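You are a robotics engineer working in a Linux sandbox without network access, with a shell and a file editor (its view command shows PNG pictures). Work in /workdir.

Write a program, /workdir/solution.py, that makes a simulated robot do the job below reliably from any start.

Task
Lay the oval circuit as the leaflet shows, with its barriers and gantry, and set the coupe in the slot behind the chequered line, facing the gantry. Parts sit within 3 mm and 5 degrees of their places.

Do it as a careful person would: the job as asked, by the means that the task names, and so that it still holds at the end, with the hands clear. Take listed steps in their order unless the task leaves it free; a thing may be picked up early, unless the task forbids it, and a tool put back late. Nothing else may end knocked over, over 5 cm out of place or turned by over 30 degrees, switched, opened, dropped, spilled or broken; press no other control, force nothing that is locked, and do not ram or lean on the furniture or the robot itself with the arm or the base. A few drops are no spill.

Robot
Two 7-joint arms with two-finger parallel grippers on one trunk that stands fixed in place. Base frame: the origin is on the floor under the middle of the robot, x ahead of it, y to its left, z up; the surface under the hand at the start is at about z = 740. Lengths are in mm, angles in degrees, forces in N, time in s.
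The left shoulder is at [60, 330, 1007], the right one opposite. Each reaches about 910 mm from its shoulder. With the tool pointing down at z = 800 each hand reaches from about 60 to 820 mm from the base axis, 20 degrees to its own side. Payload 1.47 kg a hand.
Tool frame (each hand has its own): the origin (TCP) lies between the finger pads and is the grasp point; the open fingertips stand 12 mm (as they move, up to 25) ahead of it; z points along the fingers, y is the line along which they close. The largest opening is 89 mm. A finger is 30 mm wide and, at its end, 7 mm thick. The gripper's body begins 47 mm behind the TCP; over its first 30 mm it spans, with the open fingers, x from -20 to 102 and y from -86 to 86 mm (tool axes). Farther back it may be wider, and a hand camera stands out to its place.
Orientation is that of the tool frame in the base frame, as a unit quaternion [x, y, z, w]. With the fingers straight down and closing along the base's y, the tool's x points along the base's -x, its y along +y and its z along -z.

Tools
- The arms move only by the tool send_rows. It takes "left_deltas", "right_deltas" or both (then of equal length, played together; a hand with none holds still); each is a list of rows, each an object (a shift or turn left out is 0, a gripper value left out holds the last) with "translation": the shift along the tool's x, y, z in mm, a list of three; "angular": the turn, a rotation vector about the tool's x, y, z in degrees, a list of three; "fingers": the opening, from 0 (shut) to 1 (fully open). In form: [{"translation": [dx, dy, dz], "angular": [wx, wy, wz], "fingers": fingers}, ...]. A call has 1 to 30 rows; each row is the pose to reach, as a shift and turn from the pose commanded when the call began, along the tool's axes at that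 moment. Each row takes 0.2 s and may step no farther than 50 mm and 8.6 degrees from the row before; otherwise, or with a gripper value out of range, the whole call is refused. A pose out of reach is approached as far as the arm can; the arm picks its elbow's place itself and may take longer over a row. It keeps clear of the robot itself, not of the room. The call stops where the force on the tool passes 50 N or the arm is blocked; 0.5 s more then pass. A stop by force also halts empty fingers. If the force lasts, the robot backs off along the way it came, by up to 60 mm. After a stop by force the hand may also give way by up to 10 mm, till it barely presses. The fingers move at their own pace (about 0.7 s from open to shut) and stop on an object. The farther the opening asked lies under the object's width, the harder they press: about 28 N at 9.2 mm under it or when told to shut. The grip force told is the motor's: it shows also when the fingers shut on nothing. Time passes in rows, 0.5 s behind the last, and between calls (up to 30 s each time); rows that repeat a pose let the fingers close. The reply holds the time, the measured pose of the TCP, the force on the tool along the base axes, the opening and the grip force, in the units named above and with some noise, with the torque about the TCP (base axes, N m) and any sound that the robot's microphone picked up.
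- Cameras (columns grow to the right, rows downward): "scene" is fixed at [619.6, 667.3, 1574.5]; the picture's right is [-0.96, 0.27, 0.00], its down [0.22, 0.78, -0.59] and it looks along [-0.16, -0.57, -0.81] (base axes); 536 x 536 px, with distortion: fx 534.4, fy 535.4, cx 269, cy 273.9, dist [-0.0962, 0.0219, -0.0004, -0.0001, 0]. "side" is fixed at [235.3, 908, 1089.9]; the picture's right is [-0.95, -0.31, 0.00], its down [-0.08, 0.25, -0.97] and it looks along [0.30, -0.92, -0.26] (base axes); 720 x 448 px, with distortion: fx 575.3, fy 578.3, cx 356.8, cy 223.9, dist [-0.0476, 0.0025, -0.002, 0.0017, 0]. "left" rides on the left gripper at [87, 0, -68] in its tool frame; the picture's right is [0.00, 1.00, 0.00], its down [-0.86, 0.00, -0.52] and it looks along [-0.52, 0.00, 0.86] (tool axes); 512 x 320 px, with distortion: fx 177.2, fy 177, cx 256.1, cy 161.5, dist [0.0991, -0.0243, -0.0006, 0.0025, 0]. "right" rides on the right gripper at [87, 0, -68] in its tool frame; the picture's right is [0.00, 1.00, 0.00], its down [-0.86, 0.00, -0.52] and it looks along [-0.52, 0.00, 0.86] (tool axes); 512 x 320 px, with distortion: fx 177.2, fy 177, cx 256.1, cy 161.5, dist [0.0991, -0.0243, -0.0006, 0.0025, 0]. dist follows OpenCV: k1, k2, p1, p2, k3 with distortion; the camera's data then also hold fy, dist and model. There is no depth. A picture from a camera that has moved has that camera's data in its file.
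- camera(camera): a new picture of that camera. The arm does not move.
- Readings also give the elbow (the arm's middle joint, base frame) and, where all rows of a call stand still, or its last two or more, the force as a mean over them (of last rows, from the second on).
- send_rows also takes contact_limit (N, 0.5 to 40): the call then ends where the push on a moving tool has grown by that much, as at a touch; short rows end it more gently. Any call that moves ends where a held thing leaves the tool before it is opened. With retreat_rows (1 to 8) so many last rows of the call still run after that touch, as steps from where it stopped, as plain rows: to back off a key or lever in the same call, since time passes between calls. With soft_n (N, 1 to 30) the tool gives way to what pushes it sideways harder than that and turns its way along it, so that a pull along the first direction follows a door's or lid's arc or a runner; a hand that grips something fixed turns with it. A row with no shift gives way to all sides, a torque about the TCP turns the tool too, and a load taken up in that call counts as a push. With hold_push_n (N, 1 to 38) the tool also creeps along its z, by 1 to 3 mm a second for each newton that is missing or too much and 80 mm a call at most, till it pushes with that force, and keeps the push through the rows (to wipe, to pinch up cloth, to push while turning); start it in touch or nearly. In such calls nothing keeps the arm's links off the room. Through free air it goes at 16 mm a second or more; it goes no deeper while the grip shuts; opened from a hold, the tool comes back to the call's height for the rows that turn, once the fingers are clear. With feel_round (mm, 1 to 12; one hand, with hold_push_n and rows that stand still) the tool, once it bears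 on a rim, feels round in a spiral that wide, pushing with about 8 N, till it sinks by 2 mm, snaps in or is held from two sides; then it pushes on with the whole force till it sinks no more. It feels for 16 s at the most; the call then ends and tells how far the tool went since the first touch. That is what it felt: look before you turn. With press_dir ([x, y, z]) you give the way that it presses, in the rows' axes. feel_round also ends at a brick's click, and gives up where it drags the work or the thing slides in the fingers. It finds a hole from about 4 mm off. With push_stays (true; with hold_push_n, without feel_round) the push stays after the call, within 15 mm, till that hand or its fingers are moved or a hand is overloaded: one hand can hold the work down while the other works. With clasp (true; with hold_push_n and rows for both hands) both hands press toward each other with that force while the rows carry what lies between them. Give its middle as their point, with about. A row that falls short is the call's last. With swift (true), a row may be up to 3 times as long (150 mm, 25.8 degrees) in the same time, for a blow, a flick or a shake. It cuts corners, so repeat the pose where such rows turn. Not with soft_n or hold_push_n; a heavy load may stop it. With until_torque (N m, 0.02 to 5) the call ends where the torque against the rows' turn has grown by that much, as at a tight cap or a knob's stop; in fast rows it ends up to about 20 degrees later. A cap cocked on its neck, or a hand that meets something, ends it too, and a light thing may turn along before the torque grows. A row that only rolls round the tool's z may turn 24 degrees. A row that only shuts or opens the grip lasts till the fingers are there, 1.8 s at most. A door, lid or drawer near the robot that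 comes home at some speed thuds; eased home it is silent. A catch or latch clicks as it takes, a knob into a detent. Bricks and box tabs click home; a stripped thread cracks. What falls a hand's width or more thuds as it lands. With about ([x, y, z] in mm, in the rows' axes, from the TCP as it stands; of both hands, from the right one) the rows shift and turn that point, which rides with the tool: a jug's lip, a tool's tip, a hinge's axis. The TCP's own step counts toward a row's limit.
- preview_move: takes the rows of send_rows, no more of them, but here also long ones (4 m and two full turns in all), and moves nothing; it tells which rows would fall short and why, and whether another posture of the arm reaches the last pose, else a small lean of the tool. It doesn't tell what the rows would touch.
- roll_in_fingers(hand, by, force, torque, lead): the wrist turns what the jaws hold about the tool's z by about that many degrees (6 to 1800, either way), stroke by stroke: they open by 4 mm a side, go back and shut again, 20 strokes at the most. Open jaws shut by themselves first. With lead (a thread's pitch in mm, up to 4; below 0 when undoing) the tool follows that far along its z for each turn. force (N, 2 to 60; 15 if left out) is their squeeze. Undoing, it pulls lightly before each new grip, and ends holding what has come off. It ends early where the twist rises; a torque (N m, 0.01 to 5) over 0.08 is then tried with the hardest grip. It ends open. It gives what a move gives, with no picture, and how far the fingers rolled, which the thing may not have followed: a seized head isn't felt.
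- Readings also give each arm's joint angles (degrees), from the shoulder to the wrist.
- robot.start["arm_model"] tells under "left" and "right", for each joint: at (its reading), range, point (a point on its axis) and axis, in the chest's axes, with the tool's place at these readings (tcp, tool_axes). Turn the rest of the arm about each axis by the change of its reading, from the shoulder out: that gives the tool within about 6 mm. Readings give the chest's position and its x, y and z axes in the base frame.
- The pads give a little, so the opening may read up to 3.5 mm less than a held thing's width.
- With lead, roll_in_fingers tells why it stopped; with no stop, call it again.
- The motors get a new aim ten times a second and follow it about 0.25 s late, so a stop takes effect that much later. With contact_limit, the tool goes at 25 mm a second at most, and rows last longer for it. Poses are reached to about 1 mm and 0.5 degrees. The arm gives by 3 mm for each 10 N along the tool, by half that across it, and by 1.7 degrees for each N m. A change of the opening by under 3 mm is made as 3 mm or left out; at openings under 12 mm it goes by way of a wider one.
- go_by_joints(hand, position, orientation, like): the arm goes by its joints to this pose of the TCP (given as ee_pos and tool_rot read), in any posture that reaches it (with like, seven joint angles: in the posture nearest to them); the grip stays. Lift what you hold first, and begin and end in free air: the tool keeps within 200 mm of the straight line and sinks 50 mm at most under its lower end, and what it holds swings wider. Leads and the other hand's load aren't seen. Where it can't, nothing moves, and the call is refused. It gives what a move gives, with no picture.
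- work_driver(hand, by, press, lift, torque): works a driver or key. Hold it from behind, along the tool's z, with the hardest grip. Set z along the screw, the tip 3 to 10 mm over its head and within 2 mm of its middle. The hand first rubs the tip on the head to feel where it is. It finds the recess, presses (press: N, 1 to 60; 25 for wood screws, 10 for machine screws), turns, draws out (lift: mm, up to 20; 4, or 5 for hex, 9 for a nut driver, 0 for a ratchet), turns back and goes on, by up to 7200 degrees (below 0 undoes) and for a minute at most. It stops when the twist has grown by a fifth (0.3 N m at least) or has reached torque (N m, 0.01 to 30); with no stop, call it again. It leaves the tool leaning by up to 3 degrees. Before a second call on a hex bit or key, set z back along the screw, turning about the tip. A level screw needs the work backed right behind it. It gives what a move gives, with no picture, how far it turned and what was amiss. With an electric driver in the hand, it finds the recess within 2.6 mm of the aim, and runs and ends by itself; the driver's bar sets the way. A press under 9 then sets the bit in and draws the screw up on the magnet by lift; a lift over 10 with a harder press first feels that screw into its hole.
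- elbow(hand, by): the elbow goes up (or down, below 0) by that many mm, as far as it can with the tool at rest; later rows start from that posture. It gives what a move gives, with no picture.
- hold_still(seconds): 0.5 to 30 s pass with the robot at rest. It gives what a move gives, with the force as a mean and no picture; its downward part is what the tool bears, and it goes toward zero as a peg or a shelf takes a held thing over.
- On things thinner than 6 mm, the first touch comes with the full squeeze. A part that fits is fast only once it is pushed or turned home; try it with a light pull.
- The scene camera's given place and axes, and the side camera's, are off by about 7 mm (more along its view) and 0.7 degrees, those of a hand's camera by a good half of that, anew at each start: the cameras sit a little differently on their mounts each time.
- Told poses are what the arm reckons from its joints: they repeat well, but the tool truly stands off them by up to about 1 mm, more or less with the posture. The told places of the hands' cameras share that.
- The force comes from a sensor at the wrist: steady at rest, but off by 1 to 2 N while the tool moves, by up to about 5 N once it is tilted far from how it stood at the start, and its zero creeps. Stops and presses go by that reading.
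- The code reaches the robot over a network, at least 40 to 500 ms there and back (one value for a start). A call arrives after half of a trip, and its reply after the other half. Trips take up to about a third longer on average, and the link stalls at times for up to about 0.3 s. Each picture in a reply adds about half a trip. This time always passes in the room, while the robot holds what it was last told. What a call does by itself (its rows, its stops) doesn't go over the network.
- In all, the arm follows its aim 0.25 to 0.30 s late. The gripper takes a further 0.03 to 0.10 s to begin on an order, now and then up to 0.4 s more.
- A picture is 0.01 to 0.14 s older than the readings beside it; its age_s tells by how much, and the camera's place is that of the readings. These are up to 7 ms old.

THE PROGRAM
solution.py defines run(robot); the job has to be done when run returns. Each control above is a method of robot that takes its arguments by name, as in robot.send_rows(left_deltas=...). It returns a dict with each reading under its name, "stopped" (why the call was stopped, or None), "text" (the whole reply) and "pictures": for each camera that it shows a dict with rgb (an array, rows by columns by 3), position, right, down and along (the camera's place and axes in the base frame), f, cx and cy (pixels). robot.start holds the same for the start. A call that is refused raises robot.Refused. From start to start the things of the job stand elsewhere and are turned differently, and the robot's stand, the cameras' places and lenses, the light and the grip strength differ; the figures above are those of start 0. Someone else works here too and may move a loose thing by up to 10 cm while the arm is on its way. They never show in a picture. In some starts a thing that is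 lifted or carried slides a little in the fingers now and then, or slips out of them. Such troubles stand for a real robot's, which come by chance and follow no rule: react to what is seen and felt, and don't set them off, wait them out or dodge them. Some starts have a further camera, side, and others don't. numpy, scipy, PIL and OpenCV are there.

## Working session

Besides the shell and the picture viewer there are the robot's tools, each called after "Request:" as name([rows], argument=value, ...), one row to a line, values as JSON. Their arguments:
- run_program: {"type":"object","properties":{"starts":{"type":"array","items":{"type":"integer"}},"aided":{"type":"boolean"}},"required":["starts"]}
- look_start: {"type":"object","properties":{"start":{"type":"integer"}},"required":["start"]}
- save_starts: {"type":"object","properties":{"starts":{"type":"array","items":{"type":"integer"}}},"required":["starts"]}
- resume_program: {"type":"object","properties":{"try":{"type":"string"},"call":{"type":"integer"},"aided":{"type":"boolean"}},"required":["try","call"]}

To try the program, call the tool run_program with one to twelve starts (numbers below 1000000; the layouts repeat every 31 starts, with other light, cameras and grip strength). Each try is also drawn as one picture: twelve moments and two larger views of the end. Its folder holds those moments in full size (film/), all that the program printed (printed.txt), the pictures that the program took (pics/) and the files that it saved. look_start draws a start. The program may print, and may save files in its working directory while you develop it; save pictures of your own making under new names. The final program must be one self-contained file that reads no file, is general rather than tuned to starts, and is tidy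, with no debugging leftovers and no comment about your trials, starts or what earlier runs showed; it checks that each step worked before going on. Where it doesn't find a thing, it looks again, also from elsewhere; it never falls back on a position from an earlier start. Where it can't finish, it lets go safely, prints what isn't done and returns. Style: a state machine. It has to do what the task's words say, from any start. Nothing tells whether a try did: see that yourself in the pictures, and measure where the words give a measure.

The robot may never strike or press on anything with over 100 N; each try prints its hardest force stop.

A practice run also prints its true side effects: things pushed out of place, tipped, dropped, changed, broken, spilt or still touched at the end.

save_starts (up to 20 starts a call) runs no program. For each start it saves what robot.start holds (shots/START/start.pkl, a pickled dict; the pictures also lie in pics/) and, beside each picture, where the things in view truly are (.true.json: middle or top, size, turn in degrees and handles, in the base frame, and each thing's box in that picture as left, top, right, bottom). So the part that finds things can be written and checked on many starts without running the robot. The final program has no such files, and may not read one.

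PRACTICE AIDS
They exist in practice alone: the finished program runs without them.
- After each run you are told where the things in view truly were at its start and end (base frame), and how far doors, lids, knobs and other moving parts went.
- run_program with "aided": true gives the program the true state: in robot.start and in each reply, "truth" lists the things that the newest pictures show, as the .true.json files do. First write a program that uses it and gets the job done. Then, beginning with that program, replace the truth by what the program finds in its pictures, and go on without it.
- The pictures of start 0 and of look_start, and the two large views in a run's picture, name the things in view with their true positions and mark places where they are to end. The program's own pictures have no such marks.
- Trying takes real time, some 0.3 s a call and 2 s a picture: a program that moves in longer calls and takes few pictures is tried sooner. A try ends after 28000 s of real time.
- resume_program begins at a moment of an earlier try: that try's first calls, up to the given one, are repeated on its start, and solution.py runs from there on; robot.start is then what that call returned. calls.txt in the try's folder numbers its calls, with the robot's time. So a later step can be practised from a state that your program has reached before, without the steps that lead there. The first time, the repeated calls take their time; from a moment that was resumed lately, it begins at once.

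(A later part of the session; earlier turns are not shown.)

```bash
cd /workdir && cat src/a_geometry.py src/b_models.py
```

```text
import copy
import itertools
from collections import namedtuple

import cv2
import numpy as np
from scipy.ndimage import gaussian_filter1d, map_coordinates
from scipy.optimize import least_squares
from scipy.spatial import ConvexHull, cKDTree
from scipy.spatial.transform import Rotation


# ---------------------------------------------------------------- poses (4 x 4, mm and degrees)

def rigid(rotation, shift):
    pose = np.eye(4)
    pose[:3, :3], pose[:3, 3] = rotation, shift
    return pose


def frame(x=0.0, y=0.0, z=0.0, yaw=0.0, pitch=0.0, roll=0.0):
    return rigid(Rotation.from_euler("ZYX", [yaw, pitch, roll], degrees=True).as_matrix(), [x, y, z])


def inverse(pose):
    return rigid(pose[:3, :3].T, -pose[:3, :3].T @ pose[:3, 3])


def apply(pose, points):
    return np.asarray(points) @ pose[:3, :3].T + pose[:3, 3]


def nudge(step):
    """The pose made of a shift and a rotation vector."""
    return rigid(Rotation.from_rotvec(step[3:], degrees=True).as_matrix(), step[:3])


def step_between(first, second):
    """The shift and rotation vector from one pose to another, in the first one's axes."""
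    change = inverse(first) @ second
    return np.r_[change[:3, 3], Rotation.from_matrix(change[:3, :3]).as_rotvec(degrees=True)]


def gap_between(first, second):
    """Distance and angle between two poses."""
    step = step_between(first, second)
    return np.linalg.norm(step[:3]), np.linalg.norm(step[3:])


def yaw_of(pose):
    return np.degrees(np.arctan2(pose[1, 0], pose[0, 0]))


def tilt_of(pose):
    return np.degrees(np.arccos(np.clip(pose[2, 2], -1, 1)))


def wrap(angle):
    return (angle + 180) % 360 - 180


def raised(pose, by):
    return rigid(pose[:3, :3], pose[:3, 3] + [0, 0, by])


def levelled(pose, z):
    return frame(pose[0, 3], pose[1, 3], z, yaw_of(pose))


# ---------------------------------------------------------------- the set's parts
# Each part's frame lies in the middle of its underside; the fingers close along its y.

Solid = namedtuple("Solid", "points faces normals offsets caps")

DARK, SLOT, WHITE, RAIL, RED, YELLOW, ORANGE, BLACK, TEAL = range(9)
PALETTE = np.float32([[78, 80, 86], [25, 27, 29], [215, 212, 205], [170, 165, 155], [165, 60, 55],
                      [175, 145, 40], [185, 92, 40], [40, 38, 36], [55, 105, 118]])
MAT_COLOUR = np.float32([88, 150, 100])

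TRACK_HEIGHT = 10.0
HALF_WIDTH = 27.9
CURVE_RADIUS = 85.0
SHORT_LENGTH = 65.0
BARRIER_RADIUS = 113.4
BARRIER_HOLE = (37.1, 11.45)
GANTRY_PEGS = (46.0, 23.5)
COUPE_PLACE = -12.8


def prism(outline, bottom, top):
    """An upright solid on a counter-clockwise outline."""
    outline = np.array(outline, float)
    count = len(outline)
    points = np.vstack([np.c_[outline, np.full(count, z)] for z in (bottom, top)])
    edges = np.roll(outline, -1, 0) - outline
    normals = np.c_[edges[:, 1], -edges[:, 0], np.zeros(count)] / np.hypot(*edges.T)[:, None]
    normals = np.vstack([normals, [0, 0, -1], [0, 0, 1]])
    faces = [[i, (i + 1) % count, (i + 1) % count + count, i + count] for i in range(count)]
    faces += [list(range(count)), list(range(count, 2 * count))]
    offsets = np.array([normal @ points[face[0]] for normal, face in zip(normals, faces)])
    return Solid(points, faces, normals, offsets, 2)


def hull(points):
    shape = ConvexHull(np.array(points, float))
    return Solid(shape.points, list(shape.simplices), shape.equations[:, :3], -shape.equations[:, 3], 0)


def box(x, y, z):
    (x0, x1), (y0, y1) = sorted(x), sorted(y)
    return prism([(x0, y0), (x1, y0), (x1, y1), (x0, y1)], *sorted(z))


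def arc(radius, first, last, count, centre):
    """Points on a circle round (0, centre); the angles count from the lowest point."""
    angles = np.radians(np.linspace(first, last, count))
    return list(zip(radius * np.sin(angles), centre - radius * np.cos(angles)))


def along_arc(radius, angle, z):
    return frame(0, radius, z, angle) @ frame(0, -radius)


def disc(x, y, radius):
    return [(x + radius * np.cos(a), y + radius * np.sin(a)) for a in np.arange(10) * np.pi / 5]


def peg(x, y):
    return prism(disc(x, y, 1.9), TRACK_HEIGHT, TRACK_HEIGHT + 7.5)


def track_solids(ends, right_edge=(), left_edge=()):
    """A piece of track; each end's frame points outward and has a dovetail tab and a socket."""
    end = [(-0.3, -HALF_WIDTH), (-0.3, 13.5), (-7.6, 11.3), (-7.6, 23.7), (-0.3, 21.5), (-0.3, HALF_WIDTH)]
    tab = [(0, -21, 0), (0, -14, 0), (7, -23, 0), (7, -12, 0), (0, -21, 7), (0, -14, 7), (7, -23, 7), (7, -12, 7),
           (0, -19.5, 9.8), (0, -15.5, 9.8), (5, -20.5, 9.8), (5, -14.5, 9.8)]
    front, back = (list(apply(pose, np.c_[end, np.zeros(len(end))])[:, :2]) for pose in ends)
    outline = front + list(left_edge) + back + list(right_edge)
    return [prism(outline, 0, TRACK_HEIGHT)] + [hull(apply(pose, tab)) for pose in ends]


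def paint_track(across, z, normal):
    paint = np.full(len(z), DARK, np.uint8)
    top = (normal[:, 2] > 0.99) & (abs(z - TRACK_HEIGHT) < 0.1)
    across = abs(across)
    paint[top & (across < 1.55)] = SLOT
    paint[top & (abs(across - 7.4) < 0.47)] = RAIL
    paint[top & (abs(across - 26.3) < 0.82)] = WHITE
    paint[abs(normal[:, 2]) < 0.1] = BLACK
    return paint, top


def paint_short(x, y, z, normal):
    return paint_track(y, z, normal)[0]


def paint_curve(x, y, z, normal):
    radius = np.hypot(x, CURVE_RADIUS - y)
    paint, top = paint_track(radius - CURVE_RADIUS, z, normal)
    block = np.rint(np.degrees(np.arctan2(x, CURVE_RADIUS - y)) / 6.8)
    kerb = top & (radius > 59.5) & (radius < 65) & (abs(block) < 5)
    paint[kerb] = np.where(block[kerb] % 2, WHITE, RED)
    return paint


def paint_terminal(x, y, z, normal):
    paint, top = paint_track(y, z, normal)
    chequer = top & (abs(x - 29) < 4) & (abs(abs(y) - 16.8) < 8)
    light = (((abs(y) - 8.8) // 4 + (y > 0) + (x > 29)) % 2) == 0
    paint[chequer] = np.where(light[chequer], WHITE, SLOT)
    paint[(y > HALF_WIDTH - 0.2) & (abs(x + 10) < 40.2)] = TEAL
    return paint


def paint_barrier(x, y, z, normal):
    paint = np.full(len(z), WHITE, np.uint8)
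    wall = (abs(np.hypot(x, BARRIER_RADIUS - y) - BARRIER_RADIUS) < 1.4) & (abs(normal[:, 1]) > 0.8)
    paint[wall & (abs(abs(z - 9.1) - 3) < 1.5)] = RED
    paint[(abs(normal[:, 2]) > 0.9) & (np.hypot(abs(x) - BARRIER_HOLE[0], y - BARRIER_HOLE[1]) < 2.3)] = BLACK
    return paint


def paint_gantry(x, y, z, normal):
    paint = np.full(len(z), YELLOW, np.uint8)
    panel = (abs(normal[:, 0]) > 0.9) & (abs(y) < 19) & (abs(z - 47.9) < 4.9)
    paint[panel] = BLACK
    paint[(abs(x) > 5.95) & (z > 41)] = RED
    paint[(normal[:, 2] < -0.9) & (np.hypot(x, abs(y) - GANTRY_PEGS[1]) < 2.3)] = BLACK
    return paint


def paint_coupe(x, y, z, normal):
    paint = np.full(len(z), ORANGE, np.uint8)
    y, upper = abs(y), normal[:, 2] > 0.5
    paint[upper & (abs(y - 2.05) < 1.3) & (x < 34.3)] = BLACK
    paint[upper & (y < 7.7) & ((abs(x + 19.05) < 3.75) | (abs(x - 0.5) < 3))] = BLACK
    paint[upper & (y < 3.3) & (abs(x + 8) < 3.4)] = WHITE
    paint[upper & (y < 1.4) & (abs(x + 8) < 2.1)] = DARK
    paint[(y > 8) & (y < 10.2) & (abs(x + 11) < 10) & (abs(z - 15.3) < 1.5) & ~upper] = BLACK
    wheel = np.minimum(np.hypot(x + 20.3, z - 5.7) / 5.7, np.hypot(x - 18.7, z - 5.2) / 5.2)
    paint[(y > 11) & (wheel < 1.03)] = BLACK
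    paint[(y > 14) & (wheel < 0.6)] = DARK
    paint[normal[:, 2] < -0.95] = BLACK
    return paint


def mirrored(points):
    return [(x, side * y, z) for x, y, z in points for side in (1, -1)]


def coupe_solids():
    sections = [(-35, 11.5, 4, 10.8), (-31, 13.5, 3.3, 12.6), (-21, 16.3, 3, 14), (13, 16.3, 3, 13.3),
                (25, 15, 3, 12.1), (31, 12.5, 3.3, 10.2), (35, 7.5, 4, 7.6)]
    body = [point for x, half, low, high in sections
            for point in ((x, half - 1, low), (x, half, low + 1.5), (x, half, high - 2.5), (x, half - 2.8, high))]
    cabin = [(-31, 9, 12.6), (-22.8, 8.2, 15.6), (-15.3, 8.2, 18.4), (-9, 8.2, 19.6), (-2.5, 8.2, 18.9),
             (3.5, 9.5, 13.3), (-15, 10.3, 13), (-2, 10.3, 13)]
    wheels = [hull([(x, side * y, z) for x, z in disc(axle, radius, radius) for y in (11.5, 16.3)])
              for axle, radius in ((-20.3, 5.7), (18.7, 5.2)) for side in (1, -1)]
    return [hull(mirrored(body)), hull(mirrored(cabin))] + wheels


def barrier_solids():
    wall = (arc(BARRIER_RADIUS + 1.2, -24, 24, 17, BARRIER_RADIUS) + arc(BARRIER_RADIUS - 1.2, 24, -24, 17, BARRIER_RADIUS))
    x, y = BARRIER_HOLE
    return [prism(wall, 0, 16)] + [box((side * x - 4.5, side * x + 4.5), (y - 4.6, y + 4.6), (0, 14)) for side in (1, -1)]


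def gantry_solids():
    solids = [box((-5.85, 5.85), (-28.25, 28.25), (40.7, 55.9))]
    solids += [hull([(x, y, z) for y, z in disc(lamp, 47.9, 2.6) for x in (-6.4, 6.4)]) for lamp in (-13.5, -4.5, 4.5, 13.5)]
    for y in (GANTRY_PEGS[1], -GANTRY_PEGS[1]):
        solids += [box((-3.8, 3.8), (y - 3.4, y + 3.4), (9.8, 40.7)), box((-9.7, 9.7), (y - 4.4, y + 4.4), (0, 9.8))]
    return solids


def surface_points(solid, spacing=2.5):
    """Points along a solid's edges and, for a prism, over its top."""
    points = []
    for face in solid.faces:
        for first, second in zip(solid.points[face], np.roll(solid.points[face], 1, 0)):
            points.append(np.linspace(first, second, int(np.linalg.norm(second - first) / spacing) + 2))
    if solid.caps:
        top = solid.points[solid.faces[-1]]
        outline = np.float32(top[:, :2])
        points += [[(x, y, top[0, 2])] for x in np.arange(*np.sort(top[:, 0])[[0, -1]], 2 * spacing)
                   for y in np.arange(*np.sort(top[:, 1])[[0, -1]], 2 * spacing) if cv2.pointPolygonTest(outline, (x, y), False) > 0]
    points = np.vstack(points)
    return points[np.unique(np.rint(points / spacing * 1.5), axis=0, return_index=True)[1]]


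class Model:
    """A part's shape and paint."""

    def __init__(self, name, solids, paint, ends=()):
        self.name, self.solids, self.paint, self.ends = name, solids, paint, ends
        self.corners = np.vstack([solid.points for solid in solids])
        self.normals = np.vstack([solid.normals for solid in solids]).astype(np.float32)
        self.cloud = np.vstack([surface_points(solid) for solid in solids])
        self.middle = (self.corners.min(0) + self.corners.max(0)) / 2


def straight_ends(length):
    return frame(length / 2), frame(-length / 2, yaw=180)


CURVE_ENDS = tuple(frame(0, CURVE_RADIUS, yaw=45 * side) @ frame(0, -CURVE_RADIUS, yaw=90 - 90 * side) for side in (1, -1))
CURVE = Model("curve", track_solids(CURVE_ENDS, arc(CURVE_RADIUS + HALF_WIDTH, -45, 45, 25, CURVE_RADIUS)[1:-1],
                                    arc(CURVE_RADIUS - HALF_WIDTH, 45, -45, 19, CURVE_RADIUS)[1:-1])
              + [peg(*point) for point in arc(108.5, -20, 20, 2, CURVE_RADIUS)], paint_curve, CURVE_ENDS)
SHORT = Model("short straight", track_solids(straight_ends(SHORT_LENGTH)), paint_short, straight_ends(SHORT_LENGTH))
TERMINAL = Model("terminal track", track_solids(straight_ends(2 * SHORT_LENGTH)) + [box((-49.3, 29.3), (HALF_WIDTH, 61.3), (0, 23.7))]
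                 + [peg(GANTRY_PEGS[0], side * GANTRY_PEGS[1]) for side in (1, -1)], paint_terminal, straight_ends(2 * SHORT_LENGTH))
BARRIER = Model("barrier", barrier_solids(), paint_barrier)
GANTRY = Model("gantry", gantry_solids(), paint_gantry)
COUPE = Model("coupe", coupe_solids(), paint_coupe)
```

```bash
cd /workdir && cat src/c_vision.py src/d_mat.py
```

```text
# ---------------------------------------------------------------- pictures

def blur(image, sigma):
    return cv2.GaussianBlur(image, (0, 0), sigma, borderType=cv2.BORDER_REPLICATE).reshape(image.shape)


def project(lens, points):
    """Pixels of points given in the camera's axes; lens is (fx, fy, cx, cy)."""
    return points[..., :2] / np.maximum(points[..., 2:], 1e-3) * lens[:2] + lens[2:]


def fill(image, pixels, value):
    cv2.fillPoly(image, [np.rint(np.clip(pixels, -3e4, 3e4) * 16).astype(np.int32)], value, shift=4)


class View:
    """A picture freed of distortion, and the pose of its camera."""

    def __init__(self, picture):
        self.lens = np.array([picture["f"], picture.get("fy", picture["f"]), picture["cx"], picture["cy"]], float)
        fx, fy, cx, cy = self.lens
        matrix = np.array([[fx, 0, cx], [0, fy, cy], [0, 0, 1]])
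        height, width = picture["rgb"].shape[:2]
        u, v = cv2.initUndistortRectifyMap(matrix, np.array(picture.get("dist", [0] * 5), float), None, matrix,
                                           (width, height), cv2.CV_32F)
        self.image = cv2.remap(np.float32(picture["rgb"]), u, v, cv2.INTER_CUBIC, borderMode=cv2.BORDER_REPLICATE)
        self.usable = (u > 1) & (u < width - 2) & (v > 1) & (v < height - 2)
        axes = Rotation.from_matrix(np.array([picture["right"], picture["down"], picture["along"]]).T)
        self.told = rigid(axes.as_matrix(), picture["position"])
        self.pose = self.told

    def pixels(self, points):
        return project(self.lens, apply(inverse(self.pose), points))

    def without(self, parts, margin=1):
        """This view with the pixels that show the given parts marked as unusable."""
        mask = np.zeros(self.usable.shape, np.uint8)
        for part in parts:
            for solid in part.model.solids:
                points = apply(inverse(self.pose) @ part.pose, solid.points)
                if points[:, 2].min() > 5:
                    pixels = project(self.lens, points)
                    for face in solid.faces:
                        fill(mask, pixels[face], 1)
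        view = copy.copy(self)
        view.usable = self.usable & (cv2.dilate(mask, np.ones((2 * margin + 1,) * 2, np.uint8)) == 0)
        return view


def render(model, pose, lens, shape):
    """Rows, columns, covered shares, points (in the part's axes) and normals of the pixels that show a part."""
    nearness, faces, first = np.zeros(shape, np.float32), np.zeros(shape, np.int32), 0
    for solid in model.solids:
        points = apply(pose, solid.points)
        pixels = project(lens, points)
        low = np.maximum(np.floor(pixels.min(0)), 0).astype(int)
        high = np.minimum(np.ceil(pixels.max(0)) + 1, shape[::-1]).astype(int)
        if (high > low).all():
            normals = solid.normals @ pose[:3, :3].T
            offsets = solid.offsets + normals @ pose[:3, 3]
            sides = len(offsets) - solid.caps
            reach = np.linalg.norm(points, axis=1)
            order = sorted(np.flatnonzero(offsets < -0.5), key=lambda i: (i >= sides, -reach[solid.faces[i]].mean()))
            index = np.zeros((high - low)[::-1], np.int32)
            for i in order:
                fill(index, pixels[solid.faces[i]] - low, int(i) + 1)
            rows, cols = np.nonzero(index)
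            index = index[rows, cols] - 1
            rows, cols = rows + low[1], cols + low[0]
            plane = (normals / np.minimum(offsets, -0.5)[:, None])[index]
            near = plane[:, 0] * (cols - lens[2]) / lens[0] + plane[:, 1] * (rows - lens[3]) / lens[1] + plane[:, 2]
            near = np.clip(near, 1 / points[:, 2].max(), 1 / points[:, 2].min())
            front = near > nearness[rows, cols]
            nearness[rows[front], cols[front]] = near[front]
            faces[rows[front], cols[front]] = index[front] + first
        first += len(solid.offsets)
    rows, cols = np.nonzero(nearness)
    inner = cv2.erode(np.uint8(nearness > 0), cv2.getStructuringElement(cv2.MORPH_CROSS, (3, 3)))
    rays = np.c_[(cols - lens[2]) / lens[0], (rows - lens[3]) / lens[1], np.ones(len(rows))]
    points = apply(inverse(pose), rays / nearness[rows, cols][:, None])
    return rows, cols, 0.5 + 0.5 * inner[rows, cols], points, model.normals[faces[rows, cols]]


Comparison = namedtuple("Comparison", "hessian gradient match seen")


def compare(model, pose, view, softness, show=None):
    """Draws a part into a view; tells how well that matches and which move of the part would match better."""
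    pose = inverse(view.pose) @ pose
    corners = apply(pose, model.corners)
    if corners[:, 2].min() < 15:
        return None
    pixels, margin = project(view.lens, corners), 6 + 3 * softness
    low = np.maximum(pixels.min(0) - margin, 0).astype(int)
    high = np.minimum(pixels.max(0) + margin + 1, view.usable.shape[::-1]).astype(int)
    if (high - low < 12).any():
        return None
    window = slice(low[1], high[1]), slice(low[0], high[0])
    image, usable = view.image[window], view.usable[window]
    height, width = usable.shape
    fine = 2 if softness else 3 if height * width > 12000 else 5
    lens = np.r_[view.lens[:2] * fine, (view.lens[2:] - low + 0.5) * fine - 0.5]
    rows, cols, share, points, normals = render(model, pose, lens, (height * fine, width * fine))
    cells = rows // fine * width + cols // fine

    def layer(weights):
        return np.bincount(cells, weights * share, height * width).reshape(height, width).astype(np.float32) / fine ** 2

    cover = layer(1)
    seen = float(cover[usable].sum())
    if seen < 25:
        return None
    paint = model.paint(*points.T, normals)
    paints = np.unique(paint)
    brightness = PALETTE.mean(1)[paint] / 100
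    shades = list(normals.T) + [normals[:, 2] * (points[:, 2] / model.corners[:, 2].max() - 1)]
    layers = np.dstack([layer(paint == p) for p in paints] + [layer(brightness * shade) for shade in shades])
    sharpness = np.hypot(0.6, softness)
    layers, alpha = blur(layers, sharpness), blur(cover, sharpness)[..., None]

    outside = np.float32(usable & (blur(cover, 1 + 0.7 * softness) < 0.04))[..., None]
    spread = 2 + softness
    ground = ((blur(image * outside, spread) + 0.01 * blur(image * outside, 3 * spread) + 1e-5 * MAT_COLOUR)
              / (blur(outside, spread) + 0.01 * blur(outside, 3 * spread) + 1e-5))
    mask = np.float32(usable)[..., None]
    if softness:
        image = blur(image * mask, softness) / (blur(mask, softness) + 1e-6)
    used = usable & (blur(cover, 1.2 + softness) > 0.03)
    mask = np.float32(used)[..., None]
    norm = blur(mask, 3 + 2 * softness)[used] + 1e-6

    def detail(stack):
        return stack[used] - 0.9 * blur(stack * mask, 3 + 2 * softness)[used] / norm

    usual = np.vstack([PALETTE[paints], np.zeros((4, 3))])
    design, wanted = detail(layers), detail(image - (1 - alpha) * ground)
    weights = np.ones(len(design))
    stiffness = (0.3 + 3 * softness) * np.eye(len(usual))
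    for _ in range(3):
        weighted = design.T * weights
        colours = np.linalg.solve(weighted @ design + stiffness, weighted @ wanted + stiffness @ usual)
        error = wanted - design @ colours
        size = np.linalg.norm(error, axis=1)
        noise = max(np.median(size), 4.0)
        weights = 1 / (1 + (size / (3.5 * noise)) ** 2)

    drawn = layers @ np.float32(colours)
    slope = [np.gradient(drawn, axis=axis) - ground * np.gradient(alpha, axis=axis) for axis in (1, 0)]
    place = blur(np.dstack([layer(c) for c in points.T] + [cover]), sharpness + 0.6)
    place = place[..., :3] / (place[..., 3:] + 1e-9)
    x, y, z = np.moveaxis(np.float32(apply(pose, place)), 2, 0)[..., None]
    along = [slope[0] * view.lens[0] / z, slope[1] * view.lens[1] / z]
    shift = np.float32(np.stack(along + [-(along[0] * x + along[1] * y) / z], -1) @ pose[:3, :3])
    turn = np.cross(place[:, :, None], shift) * np.float32(np.pi / 180)
    jacobian = -detail(np.concatenate([shift, turn], -1).reshape(height, width, 18)).reshape(-1, 6)
    weighted = jacobian.T * np.repeat(weights, 3) / (3 * noise) ** 2

    actual = detail(image - ground)
    match = 1 - (error ** 2).sum() / ((actual ** 2).sum() + 1e-6)
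    if show is not None:
        show.append((image, drawn + (1 - alpha) * ground, used, error, dict(zip(paints, colours))))
    return Comparison(weighted @ jacobian, weighted @ error.ravel(), match, seen)


Fit = namedtuple("Fit", "pose match seen")
FLAT = np.array([20, 20, 0.01, 0.01, 0.01, 30])
LYING = np.array([20, 20, 20, 2, 2, 2])
FREE = np.array([20, 20, 6, 10, 10, 30])


def fit(model, pose, views, freedom, stages=(2, 1, 0), start=None):
    """Moves a part from an expected pose till its drawing matches the views.

    freedom tells how far off that pose may be, along and about each of the part's axes.
    """
    expected, prior = pose, np.diag(1 / np.square(freedom))
    pose = pose if start is None else start
    for softness in stages:
        for _ in range(6):
            results = [r for r in (compare(model, pose, view, softness) for view in views) if r]
            if not results:
                return Fit(pose, 0.0, 0.0)
            step = np.linalg.solve(prior + sum(r.hessian for r in results),
                                   sum(r.gradient for r in results) - prior @ step_between(expected, pose))
            step /= max(1.0, abs(step).max() / 4)
            pose = pose @ nudge(step)
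            if abs(step).max() < 0.03 + 0.2 * softness:
                break
    seen = sum(r.seen for r in results)
    return Fit(pose, sum(r.match * r.seen for r in results) / seen, seen)


# ---------------------------------------------------------------- the work mat
# All places are given in the mat's frame: origin in the middle of its top, y along its length.

MAT_HEIGHT = 746.0
MAT_HALF = np.array([165.0, 430.0])
MAT_THICKNESS = 6.0
GRID = 50
LEAFLET_FOOT, LEAFLET_SPAN, LEAFLET_SLOPE = 172.0, 310.0, 57.0


def greenness(image):
    return (image[..., 1] - np.maximum(image[..., 0], image[..., 2])) / (image[..., 1] + 20)


def balance(view):
    """Takes the camera's brightness and colour cast out of a view, going by the mat."""
    smooth = blur(view.image, 1.5)
    mat = view.usable & (greenness(smooth) > 0.12)
    if mat.sum() > 500:
        view.image *= MAT_COLOUR / np.median(smooth[mat], 0)


def top_down(views, maps, xs, ys, heights):
    """The views' mean, on a level raster, of the least that their maps show at these heights; 0 where none sees it."""
    layers = [np.stack(np.broadcast_arrays(xs[:, None], ys[None, :], float(z)), -1) for z in heights]
    total, weight = 0.0, 1e-3
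    for view, values in zip(views, maps):
        rays = layers[0] - view.pose[:3, 3]
        pixels = [np.float32(view.pixels(points)) for points in layers]
        steep = (rays[..., 2] ** 2 / (rays ** 2).sum(-1)) ** 2
        share = steep * cv2.remap(np.float32(view.usable), pixels[0], None, cv2.INTER_NEAREST)
        total = total + share * np.min([cv2.remap(values, at, None, cv2.INTER_LINEAR) for at in pixels], 0)
        weight = weight + share
    return np.float32(total / weight)


def find_mat(views, near, reach, turns):
    """The pose, within reach of the given one, at which the mat's outline covers most green; None if unseen."""
    maps = [np.clip((greenness(blur(view.image, 1.0)) - 0.08) * 20, -0.6, 1) for view in views]
    cell, best = 3.0, (0.08, None)
    xs, ys = (np.arange(-half - reach, half + reach + 1, cell) for half in MAT_HALF)
    size = tuple(np.rint(2 * MAT_HALF[::-1] / cell).astype(int))
    poses = [view.pose for view in views]
    for turn in turns:
        guess = near @ frame(yaw=turn)
        for view, pose in zip(views, poses):
            view.pose = inverse(guess) @ pose
        green = top_down(views, maps, xs, ys, [0])
        score = cv2.matchTemplate(green, np.ones(size[::-1], np.float32), cv2.TM_CCORR) / np.prod(size)
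        i, j = np.unravel_index(score.argmax(), score.shape)
        if score[i, j] > best[0]:
            best = score[i, j], guess @ frame(i * cell - reach - cell / 2, j * cell - reach - cell / 2)
    for view, pose in zip(views, poses):
        view.pose = pose
    return best[1]


def grid_samples():
    """Points on the mat's printed grid, away from its crossings, and the lines' directions there."""
    last = MAT_HALF // GRID * GRID
    points, directions = [], []
    for axis in (0, 1):
        for line in np.arange(-last[axis], last[axis] + 1, GRID):
            for along in np.arange(2.5 - last[1 - axis], last[1 - axis], 5):
                if abs((along + GRID / 2) % GRID - GRID / 2) > 4:
                    points.append((along, line, 0) if axis else (line, along, 0))
                    directions.append((1, 0, 0) if axis else (0, 1, 0))
    return np.array(points), np.array(directions)


GRID_POINTS, GRID_DIRECTIONS = grid_samples()


def trace_grid(view, light, bare, reach):
    """Grid points in view, the pixels where their lines truly run, and the directions across the lines."""
    pixels = view.pixels(GRID_POINTS)
    along = view.pixels(GRID_POINTS + GRID_DIRECTIONS) - pixels
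    scale = np.linalg.norm(along, axis=1)
    cols, rows = np.clip(pixels, 0, np.array(bare.shape[::-1]) - 1).astype(int).T
    chosen = bare[rows, cols] & (scale > 0.2) & (np.linalg.norm(GRID_POINTS - view.pose[:3, 3], axis=1) < 400)
    pixels, along = pixels[chosen], along[chosen]
    across = along[:, ::-1] * [-1, 1] / scale[chosen, None]
    offsets = np.arange(-reach - 4, reach + 4.01, 0.25)
    probes = (pixels[:, None, None] + offsets[:, None, None] * across[:, None, None]
              + np.arange(-2, 3)[:, None] * along[:, None, None])
    profile = map_coordinates(light, [probes[..., 1], probes[..., 0]], order=1, mode="nearest").mean(2)
    ridge, offsets = -gaussian_filter1d(profile, 4.5, axis=1, order=2)[:, 16:-16], offsets[16:-16]
    peak = ridge.argmax(1)
    inside = (peak > 0) & (peak < len(offsets) - 1)
    peak = np.clip(peak, 1, len(offsets) - 2)
    before, top, after = (ridge[np.arange(len(peak)), peak + k] for k in (-1, 0, 1))
    offset = offsets[peak] + 0.125 * (before - after) / np.minimum(before - 2 * top + after, -1e-9)
    good = inside & (top > 0.3 * np.median(top)) if len(top) else inside
    return GRID_POINTS[chosen][good], (pixels + offset[:, None] * across)[good], across[good]


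def locate_camera(view, doubt, reaches):
    """Corrects a view's pose by the grid; tells how far off (mm) a point near the fingers may then be."""
    bare = np.uint8(view.usable & (greenness(blur(view.image, 1.5)) > 0.12))
    bare = cv2.erode(bare, np.ones((7, 7), np.uint8), borderValue=0) > 0
    light = np.log(np.maximum(view.image.mean(2), 0) + 5)
    expected, prior = view.pose, np.diag(1 / np.repeat(doubt, 3) ** 2)
    for reach in reaches:
        points, pixels, across = trace_grid(view, light, bare, reach)
        if len(points) < 30:
            view.pose = expected
            return np.inf
        for _ in range(6):
            local = apply(inverse(view.pose), points)
            error = ((pixels - project(view.lens, local)) * across).sum(1)
            pull = across * view.lens[:2] / local[:, 2:]
            pull = np.c_[pull, -(pull * local[:, :2]).sum(1) / local[:, 2]]
            jacobian = -np.c_[pull, np.radians(np.cross(local, pull))]
            noise = max(1.48 * np.median(abs(error)), 0.08)
            weighted = jacobian.T / (1 + (error / (2 * noise)) ** 2) / (2 * noise) ** 2
            certainty = weighted @ jacobian + prior
            step = np.linalg.solve(certainty, weighted @ error - prior @ step_between(expected, view.pose))
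            view.pose = view.pose @ nudge(step)
    if noise > 0.45:
        view.pose = expected
        return np.inf
    lever = np.c_[np.eye(3), np.radians(np.cross(np.eye(3), [0, 35, 110])).T]
    return np.sqrt(np.trace(lever @ np.linalg.solve(certainty, lever.T)))
```

```bash
cd /workdir && cat src/e_finding.py src/f_arm.py
```

```text
# ---------------------------------------------------------------- finding the parts

Looks = namedtuple("Looks", "hue good rests")
UPRIGHT = frame()
LOOKS = {
    TERMINAL: Looks("grey", 0.5, [(UPRIGHT, (2, 9))]),
    CURVE: Looks("grey", 0.6, [(UPRIGHT, (2, 9))]),
    SHORT: Looks("grey", 0.6, [(UPRIGHT, (2, 9))]),
    COUPE: Looks("orange", 0.45, [(UPRIGHT, (9, 14))]),
    GANTRY: Looks("yellow", 0.6, [(UPRIGHT, (44, 54)), (frame(z=9.7, pitch=94), (4, 10))]),
    BARRIER: Looks("pale", 0.65, [(UPRIGHT, (2, 14)), (frame(z=16, roll=-90), (9, 14)), (frame(z=1.2, roll=90), (3, 8))]),
}
SEARCH_CELL = 2.0
SEARCH_X, SEARCH_Y = np.arange(-196, 280, SEARCH_CELL), np.arange(-580, 580, SEARCH_CELL)


class Part:
    """One of the set's parts, where it was last seen, and the place on the circuit that it has taken."""

    def __init__(self, model, pose):
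        self.model, self.pose, self.place = model, pose, None

    @property
    def cloud(self):
        return apply(self.pose, self.model.cloud)

    @property
    def middle(self):
        return apply(self.pose, self.model.middle)


def hue_map(view, hue):
    """How well each pixel's colour suits a kind of part, from 0 to 1, with narrow marks filled in."""
    image = np.maximum(blur(view.image, 0.7), 0) + 4
    red, green, blue = np.moveaxis(image / image.sum(2, keepdims=True), 2, 0)
    light, yellowness = image.mean(2), (green - blue) / np.maximum(red - blue, 0.05)

    def ramp(value, zero, one):
        return np.clip((value - zero) / (one - zero), 0, 1)

    neutral, vivid = ramp(red - blue, 0.11, 0.06), ramp(red - blue, 0.22, 0.30)
    suits = {"grey": ramp(green - (red + blue) / 2, 0.10, 0.05) * neutral * ramp(light, 150, 110),
             "pale": ramp(green - red, 0.10, 0.05) * np.max([neutral, ramp(light, 110, 85), ramp(yellowness, 0.3, 0.15)], 0),
             "yellow": vivid * ramp(yellowness, 0.5, 0.62),
             "orange": vivid * ramp(yellowness, 0.55, 0.43)}[hue]
    size = 11 if hue == "yellow" else 5
    return cv2.morphologyEx(suits, cv2.MORPH_CLOSE, cv2.getStructuringElement(cv2.MORPH_ELLIPSE, (size, size)))


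def stencil(model, pose, height):
    """Weights on a level raster round a part's origin: above 0 on what reaches this height, below 0 beside it."""
    half = int(np.linalg.norm(model.corners, axis=1).max() / SEARCH_CELL) + 6
    mask = np.zeros((4 * (2 * half + 1),) * 2, np.uint8)
    for solid in model.solids:
        points = apply(pose, solid.points)
        if points[:, 2].max() > height:
            for face in solid.faces:
                fill(mask, (points[face][:, 1::-1] / SEARCH_CELL + half + 0.5) * 4 - 0.5, 1)
    away = cv2.distanceTransform(1 - mask, cv2.DIST_L2, 3) * SEARCH_CELL / 4
    inside, beside = (cv2.resize(np.float32(area), None, fx=0.25, fy=0.25, interpolation=cv2.INTER_AREA)
                      for area in (away < 0.6, (away > 4) & (away < 10)))
    return inside / inside.sum() - 1.2 * beside / beside.sum()


def candidates(model, rest, heights, views, maps):
    """Poses at which the views' colours suggest a part that rests in this way, the likeliest first."""
    plan = top_down(views, maps, SEARCH_X, SEARCH_Y, heights)
    breadth = int((np.ptp(model.corners, axis=0)[:2].min() + 14) / SEARCH_CELL) | 1
    plan = cv2.morphologyEx(plan, cv2.MORPH_TOPHAT, np.ones((breadth, breadth), np.uint8))
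    poses = [frame(yaw=yaw) @ rest for yaw in np.arange(0, 360, 7.5)]
    scores = np.array([cv2.filter2D(plan, -1, stencil(model, pose, heights[0]), borderType=cv2.BORDER_CONSTANT) for pose in poses])
    best, quarter, found = scores.max(0), len(poses) // 4, []
    on_table = (SEARCH_X[:, None] > -184) & ((SEARCH_X[:, None] < LEAFLET_FOOT + 8) | (abs(SEARCH_Y) > LEAFLET_SPAN))
    for i, j in np.argwhere((best > 0.15) & on_table & (best == cv2.dilate(best, np.ones((9, 9))))):
        turns = scores[:, i, j]
        first = turns.argmax()
        second = (first + quarter + np.roll(turns, -first - quarter)[:2 * quarter + 1].argmax()) % len(poses)
        found += [(turns[k], frame(SEARCH_X[i], SEARCH_Y[j]) @ poses[k]) for k in (first, second) if turns[k] > 0.7 * turns[first]]
    return [pose for _, pose in sorted(found, key=lambda entry: -entry[0])]


def share_in_view(model, pose, view):
    pixels = np.clip(view.pixels(apply(pose, model.cloud[::7])), 0, np.array(view.usable.shape[::-1]) - 1)
    cols, rows = np.rint(pixels).astype(int).T
    return (view.usable[rows, cols] & (cols % (view.usable.shape[1] - 1) > 0) & (rows % (view.usable.shape[0] - 1) > 0)).mean()


def best_views(model, pose, views, count=2):
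    """The views that show a part largest and most fully."""
    middle = apply(pose, model.middle)
    scores = [share_in_view(model, pose, view) ** 2 / np.linalg.norm(middle - view.pose[:3, 3]) for view in views]
    order = np.argsort(scores)[::-1][:count]
    return [views[i] for i in order if scores[i] > max(0.6 * scores[order[0]], 3e-4)]


def measure(model, pose, views, stages=(2, 1, 0)):
    """Fits a part near a pose, as lying flat on the mat unless the views tell otherwise."""
    views = best_views(model, pose, views)
    if tilt_of(pose) > 45:
        return fit(model, fit(model, pose, views, LYING, stages).pose, views, FREE, (1, 0))
    flat = fit(model, levelled(pose, 0.0), views, FLAT, stages)
    if model is CURVE and flat.match < 0.8:
        slid = [flat.pose @ along_arc(CURVE_RADIUS, angle, 0) for angle in (-14, -7, 7, 14)]
        flat = max([flat] + [fit(model, guess, views, FLAT, (2, 1, 0)) for guess in slid], key=lambda result: result.match)
    free = fit(model, pose if tilt_of(pose) > 2 or abs(pose[2, 3]) > 2 else flat.pose, views, FREE, (1, 0))
    plain = tilt_of(free.pose) < 7 and abs(free.pose[2, 3]) < 4
    return flat if flat.match > free.match - (0.025 if plain else 0.0) else free


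def overlap(part, others):
    """The share of a part that lies inside other parts."""
    clouds = [other.cloud for other in others if np.linalg.norm(other.middle - part.middle) < 170]
    return np.mean(cKDTree(np.vstack(clouds)).query(part.cloud[::3])[0] < 3.5) if clouds else 0.0


def rests_somewhere(part, others):
    """Whether a part's pose has it lie on the table, the mat, the coupe's stand or another part."""
    lowest = part.cloud[:, 2].min()
    return -MAT_THICKNESS - 3 < lowest < (7 if part.model is COUPE else 3) or (lowest > 0 and overlap(part, others) > 0)


def search(model, count, views, known):
    """Up to so many parts of one kind that the views show, apart from the known ones."""
    (hue, good, rests), found, sure = LOOKS[model], [], []
    for masked, (rest, heights) in itertools.product((known, []), rests):
        clear = [view.without(masked) for view in views]
        maps = [hue_map(view, hue) * view.usable for view in clear]
        for pose in candidates(model, rest, heights, views, maps)[:6 + 3 * count]:
            if overlap(Part(model, pose), masked + sure) > 0.45:
                continue
            result = measure(model, pose, clear, (3, 2, 1, 0))
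            part = Part(model, result.pose)
            if DEBUG: print('    ', model.name, six(pose), six(result.pose), round(result.match, 2), round(result.seen), round(overlap(part, known + sure), 2))
            if result.match > good and rests_somewhere(part, known) and overlap(part, known + sure) < 0.3:
                found.append((result.match, part))
                sure += [part] if result.match > good + 0.15 else []
                if len(sure) == count:
                    return sure
    chosen = []
    for _, part in sorted(found, key=lambda entry: -entry[0]):
        if overlap(part, chosen) < 0.3:
            chosen.append(part)
    return chosen[:count]

# ---------------------------------------------------------------- the arms

FULL_OPENING = 89.0
DOWN = frame(pitch=180)


def fingertip(opening):
    """How far the fingertips stand ahead of the TCP: the fingers swing forward as they shut."""
    return 12 + np.sqrt(55 ** 2 - (opening / 2 - 9) ** 2) - np.sqrt(55 ** 2 - (FULL_OPENING / 2 - 9) ** 2)


def hide_fingers(view, mount, opening, margin):
    """Marks the hand's own fingers in its camera's view as unusable."""
    inner, tip = opening / 2, fingertip(opening)
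    pad = [(x, y, z) for x in (-15, 15) for y in (inner, inner + 7) for z in (tip, tip - 42)]
    bracket = [(x, y, z) for x in (-9, 9) for y in (inner + 5, inner + 13.5) for z in (tip - 6, tip - 42)]
    link = [(x, y, z) for x in (-18, 18) for y, z in ((inner + 2, tip - 40), (inner + 17, tip - 38), (inner + 42, tip - 62),
                                                       (inner + 42, -75), (0, -75))]
    body = [(x, y, -47) for x in (-20, 40) for y in (0, 60)]
    mask = np.zeros(view.usable.shape, np.uint8)
    for points, side in itertools.product((pad, bracket, link, body), (1, -1)):
        pixels = project(view.lens, apply(inverse(mount), np.array(points) * [1, side, 1]))
        fill(mask, cv2.convexHull(np.float32(pixels))[:, 0], 1)
    view.usable &= cv2.dilate(mask, np.ones((2 * margin + 1,) * 2, np.uint8)) == 0


class Linkage:
    """One arm's kinematics, in the base frame."""

    def __init__(self, start, name):
        model = start["arm_model"][name]
        chest = rigid(np.array(start["chest axes"]).T, start["chest position"])
        self.zero, self.limits = np.array(model["at"]), np.array(model["range"])
        self.points = apply(chest, model["point"])
        axes = np.array(model["axis"]) @ chest[:3, :3].T
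        self.axes = axes / np.linalg.norm(axes, axis=1)[:, None]
        self.tool = chest @ rigid(Rotation.from_matrix(np.array(model["tool_axes"]).T).as_matrix(), model["tcp"])

    def forward(self, joints):
        """The tool's pose, and a point on and the direction of each joint's axis."""
        turns = Rotation.from_rotvec(self.axes * (joints - self.zero)[:, None], degrees=True).as_matrix()
        rotation, shift, points, axes = np.eye(3), np.zeros(3), [], []
        for turn, point, axis in zip(turns, self.points, self.axes):
            points.append(rotation @ point + shift)
            axes.append(rotation @ axis)
            rotation = rotation @ turn
            shift = points[-1] - rotation @ point
        return rigid(rotation, shift) @ self.tool, np.array(points), np.array(axes)

    def solve(self, pose, joints, moving=slice(None), steps=12):
        """Joint angles near the given ones that reach a pose, or None."""
        joints = np.array(joints, float)
        for _ in range(steps):
            tool, points, axes = self.forward(joints)
            error = np.r_[(pose[:3, 3] - tool[:3, 3]) / 300, Rotation.from_matrix(pose[:3, :3] @ tool[:3, :3].T).as_rotvec()]
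            if abs(error).max() < 2e-3:
                return joints
            jacobian = np.vstack([np.cross(axes, tool[:3, 3] - points).T / 300, axes.T])[:, moving]
            step = jacobian.T @ np.linalg.solve(jacobian @ jacobian.T + 1e-3 * np.eye(6), error)
            joints[moving] += np.degrees(step) * min(1, 0.5 / abs(step).max())
        return None

    def upright(self, pose):
        """The posture for a pose with the elbow straight up, or None."""
        out = pose[:2, 3] - self.points[0, :2]
        joints = np.array([np.degrees(np.arctan2(out[1], out[0])) * self.axes[0, 2], 25, 0, 105, 0, 50, 0])
        tool, _, axes = self.forward(joints)
        joints[6] = wrap(yaw_of(pose) - yaw_of(tool)) * np.sign(axes[6, 2])
        joints = self.solve(pose, joints, [0, 1, 3, 4, 5, 6], 25)
        if joints is not None:
            joints[6] = wrap(joints[6])
        return joints

    def slack(self, joints):
        """The degrees left before the nearest joint limit."""
        return min((joints - self.limits[:, 0]).min(), (self.limits[:, 1] - joints).min())


class Arm:
    """Moves one arm and takes its camera's pictures. Its poses are in the mat's frame."""

    def __init__(self, robot, name):
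        self.robot, self.name = robot, name
        self.side = 1 if name == "left" else -1
        self.linkage = Linkage(robot.start, name)
        self.note(robot.start)
        self.aim = self.told
        self.told_mount = inverse(self.told) @ View(robot.start["pictures"][name]).told
        self.mount = self.told_mount
        self.mat = None
        self.drift = np.zeros(6)
        self.calibrated = False

    def note(self, reply):
        name = self.name
        self.told = rigid(Rotation.from_quat(reply[name + "_tool_rot"]).as_matrix(), reply[name + "_ee_pos"])
        self.joints = np.array(reply[name + "_joint angles"])
        self.opening, self.force = reply[name + "_opening"], np.array(reply[name + "_force"])
        self.stopped = reply.get("stopped")

    def on_mat(self, pose):
        pose = inverse(self.mat) @ pose
        return rigid(nudge(self.drift)[:3, :3] @ pose[:3, :3], pose[:3, 3] + self.drift[:3])

    def in_base(self, pose):
        return self.mat @ rigid(nudge(-self.drift)[:3, :3] @ pose[:3, :3], pose[:3, 3] - self.drift[:3])

    @property
    def pose(self):
        return self.on_mat(self.told)

    def keep_aim(self, aim):
        """Keeps track of the commanded pose, from which rows count; the arm stands near it unless it was halted."""
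        miss = step_between(aim, self.told)
        usual = np.repeat([0.7, 0.3], 3)
        halted = self.stopped or (abs(miss) > 3 * usual).any()
        self.aim = self.told if halted else aim @ nudge(miss - np.clip(miss, -usual, usual))

    def send(self, poses, opening=None, **options):
        """Plays one row for each pose."""
        aims, rows = [self.in_base(pose) for pose in poses], []
        for aim in aims:
            step = step_between(self.aim, aim)
            rows.append({"translation": step[:3].tolist(), "angular": step[3:].tolist()})
            if opening is not None:
                rows[-1]["fingers"] = float(np.clip(opening / FULL_OPENING, 0, 1))
        self.note(self.robot.send_rows(**{self.name + "_deltas": rows}, **options))
        self.keep_aim(aims[-1])

    def move(self, pose, pace=30.0, **options):
        """Goes straight to a nearby pose; tells whether it got there."""
        here = self.on_mat(self.aim)
        step = step_between(here, pose)
        count = int(max(np.linalg.norm(step[:3]) / pace, np.linalg.norm(step[3:]) / 6)) + 1
        return self.follow([here @ nudge(step * (i + 1) / count) for i in range(count)], **options)

    def follow(self, path, **options):
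        """Goes through poses that lie one row apart; tells whether it got to the last."""
        for first in range(0, len(path), 22):
            part = path[first:first + 22]
            self.send(part, **options)
            distance, angle = gap_between(self.pose, part[-1])
            if self.stopped or distance > 5 or angle > 2:
                return False
        return True

    def lower(self, by, **options):
        return self.move(raised(self.on_mat(self.aim), -by), **options)

    def settle(self, pose, point=(0, 0, 0), **options):
        """Goes to a pose, and steps sideways till a point of the tool is as near to its place as the arm's steps allow."""
        self.move(pose, **options)
        for _ in range(2):
            miss = (apply(pose, point) - apply(self.pose, point))[:2]
            if self.stopped or np.linalg.norm(miss) < 0.6:
                break
            self.move(frame(*miss * 0.75) @ self.on_mat(self.aim), **options)

    def set_opening(self, opening):
        self.send([self.on_mat(self.aim)], opening)

    def travel(self, pose):
        """Goes by the joints to a pose in free air, elbow up; tells whether it got there."""
        target = self.in_base(pose)
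        joints = self.linkage.upright(target)
        if joints is None:
            return False
        try:
            self.note(self.robot.go_by_joints(hand=self.name, position=target[:3, 3].tolist(), like=joints.tolist(),
                                              orientation=Rotation.from_matrix(target[:3, :3]).as_quat().tolist()))
        except self.robot.Refused:
            return False
        self.keep_aim(target)
        return not self.stopped and gap_between(self.pose, pose)[0] < 8

    def picture(self):
        view = View(self.robot.camera(camera=self.name)["pictures"][self.name])
        hide_fingers(view, self.mount, self.opening, 2 if self.calibrated else 12)
        balance(view)
        view.arm, view.pose = self, inverse(self.mat) @ self.told @ self.mount
        return view

    def look(self):
        """Takes a picture, and learns from the mat's grid in it where the hand truly is."""
        view = self.picture()
        locate_camera(view, (1.0, 0.25), (4, 2, 1.5))
        reckoned, seen = inverse(self.mat) @ self.told, view.pose @ inverse(self.mount)
        turn = Rotation.from_matrix(seen[:3, :3] @ reckoned[:3, :3].T).as_rotvec(degrees=True)
        self.drift = np.r_[seen[:3, 3] - reckoned[:3, 3], turn]
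        return view


def calibrate(arms, views):
    """Finds where the mat lies and how the hands' cameras truly sit, from views located on its grid."""
    views = [view for view in views if view.doubt < 1.5]
    guess = arms[0].mat

    def unpack(values):
        fixes = {arm: nudge(values[3 + 6 * i:9 + 6 * i]) for i, arm in enumerate(arms)}
        return guess @ frame(values[0], values[1], yaw=values[2]), fixes

    def errors(values):
        mat, fixes = unpack(values)
        misses = [step_between(mat @ view.pose, view.told @ fixes[view.arm]) / np.repeat([0.7, 0.2], 3) for view in views]
        return np.concatenate(misses + [values[:3] / 50, values[3:] / np.tile(np.repeat([4, 0.5], 3), len(arms))])

    mat, fixes = unpack(least_squares(errors, np.zeros(3 + 6 * len(arms)), loss="soft_l1", f_scale=2).x)
    for arm in arms:
        arm.mat, arm.mount, arm.drift = mat, arm.told_mount @ fixes[arm], np.zeros(6)
        arm.calibrated = sum(view.arm is arm for view in views) >= 3
```

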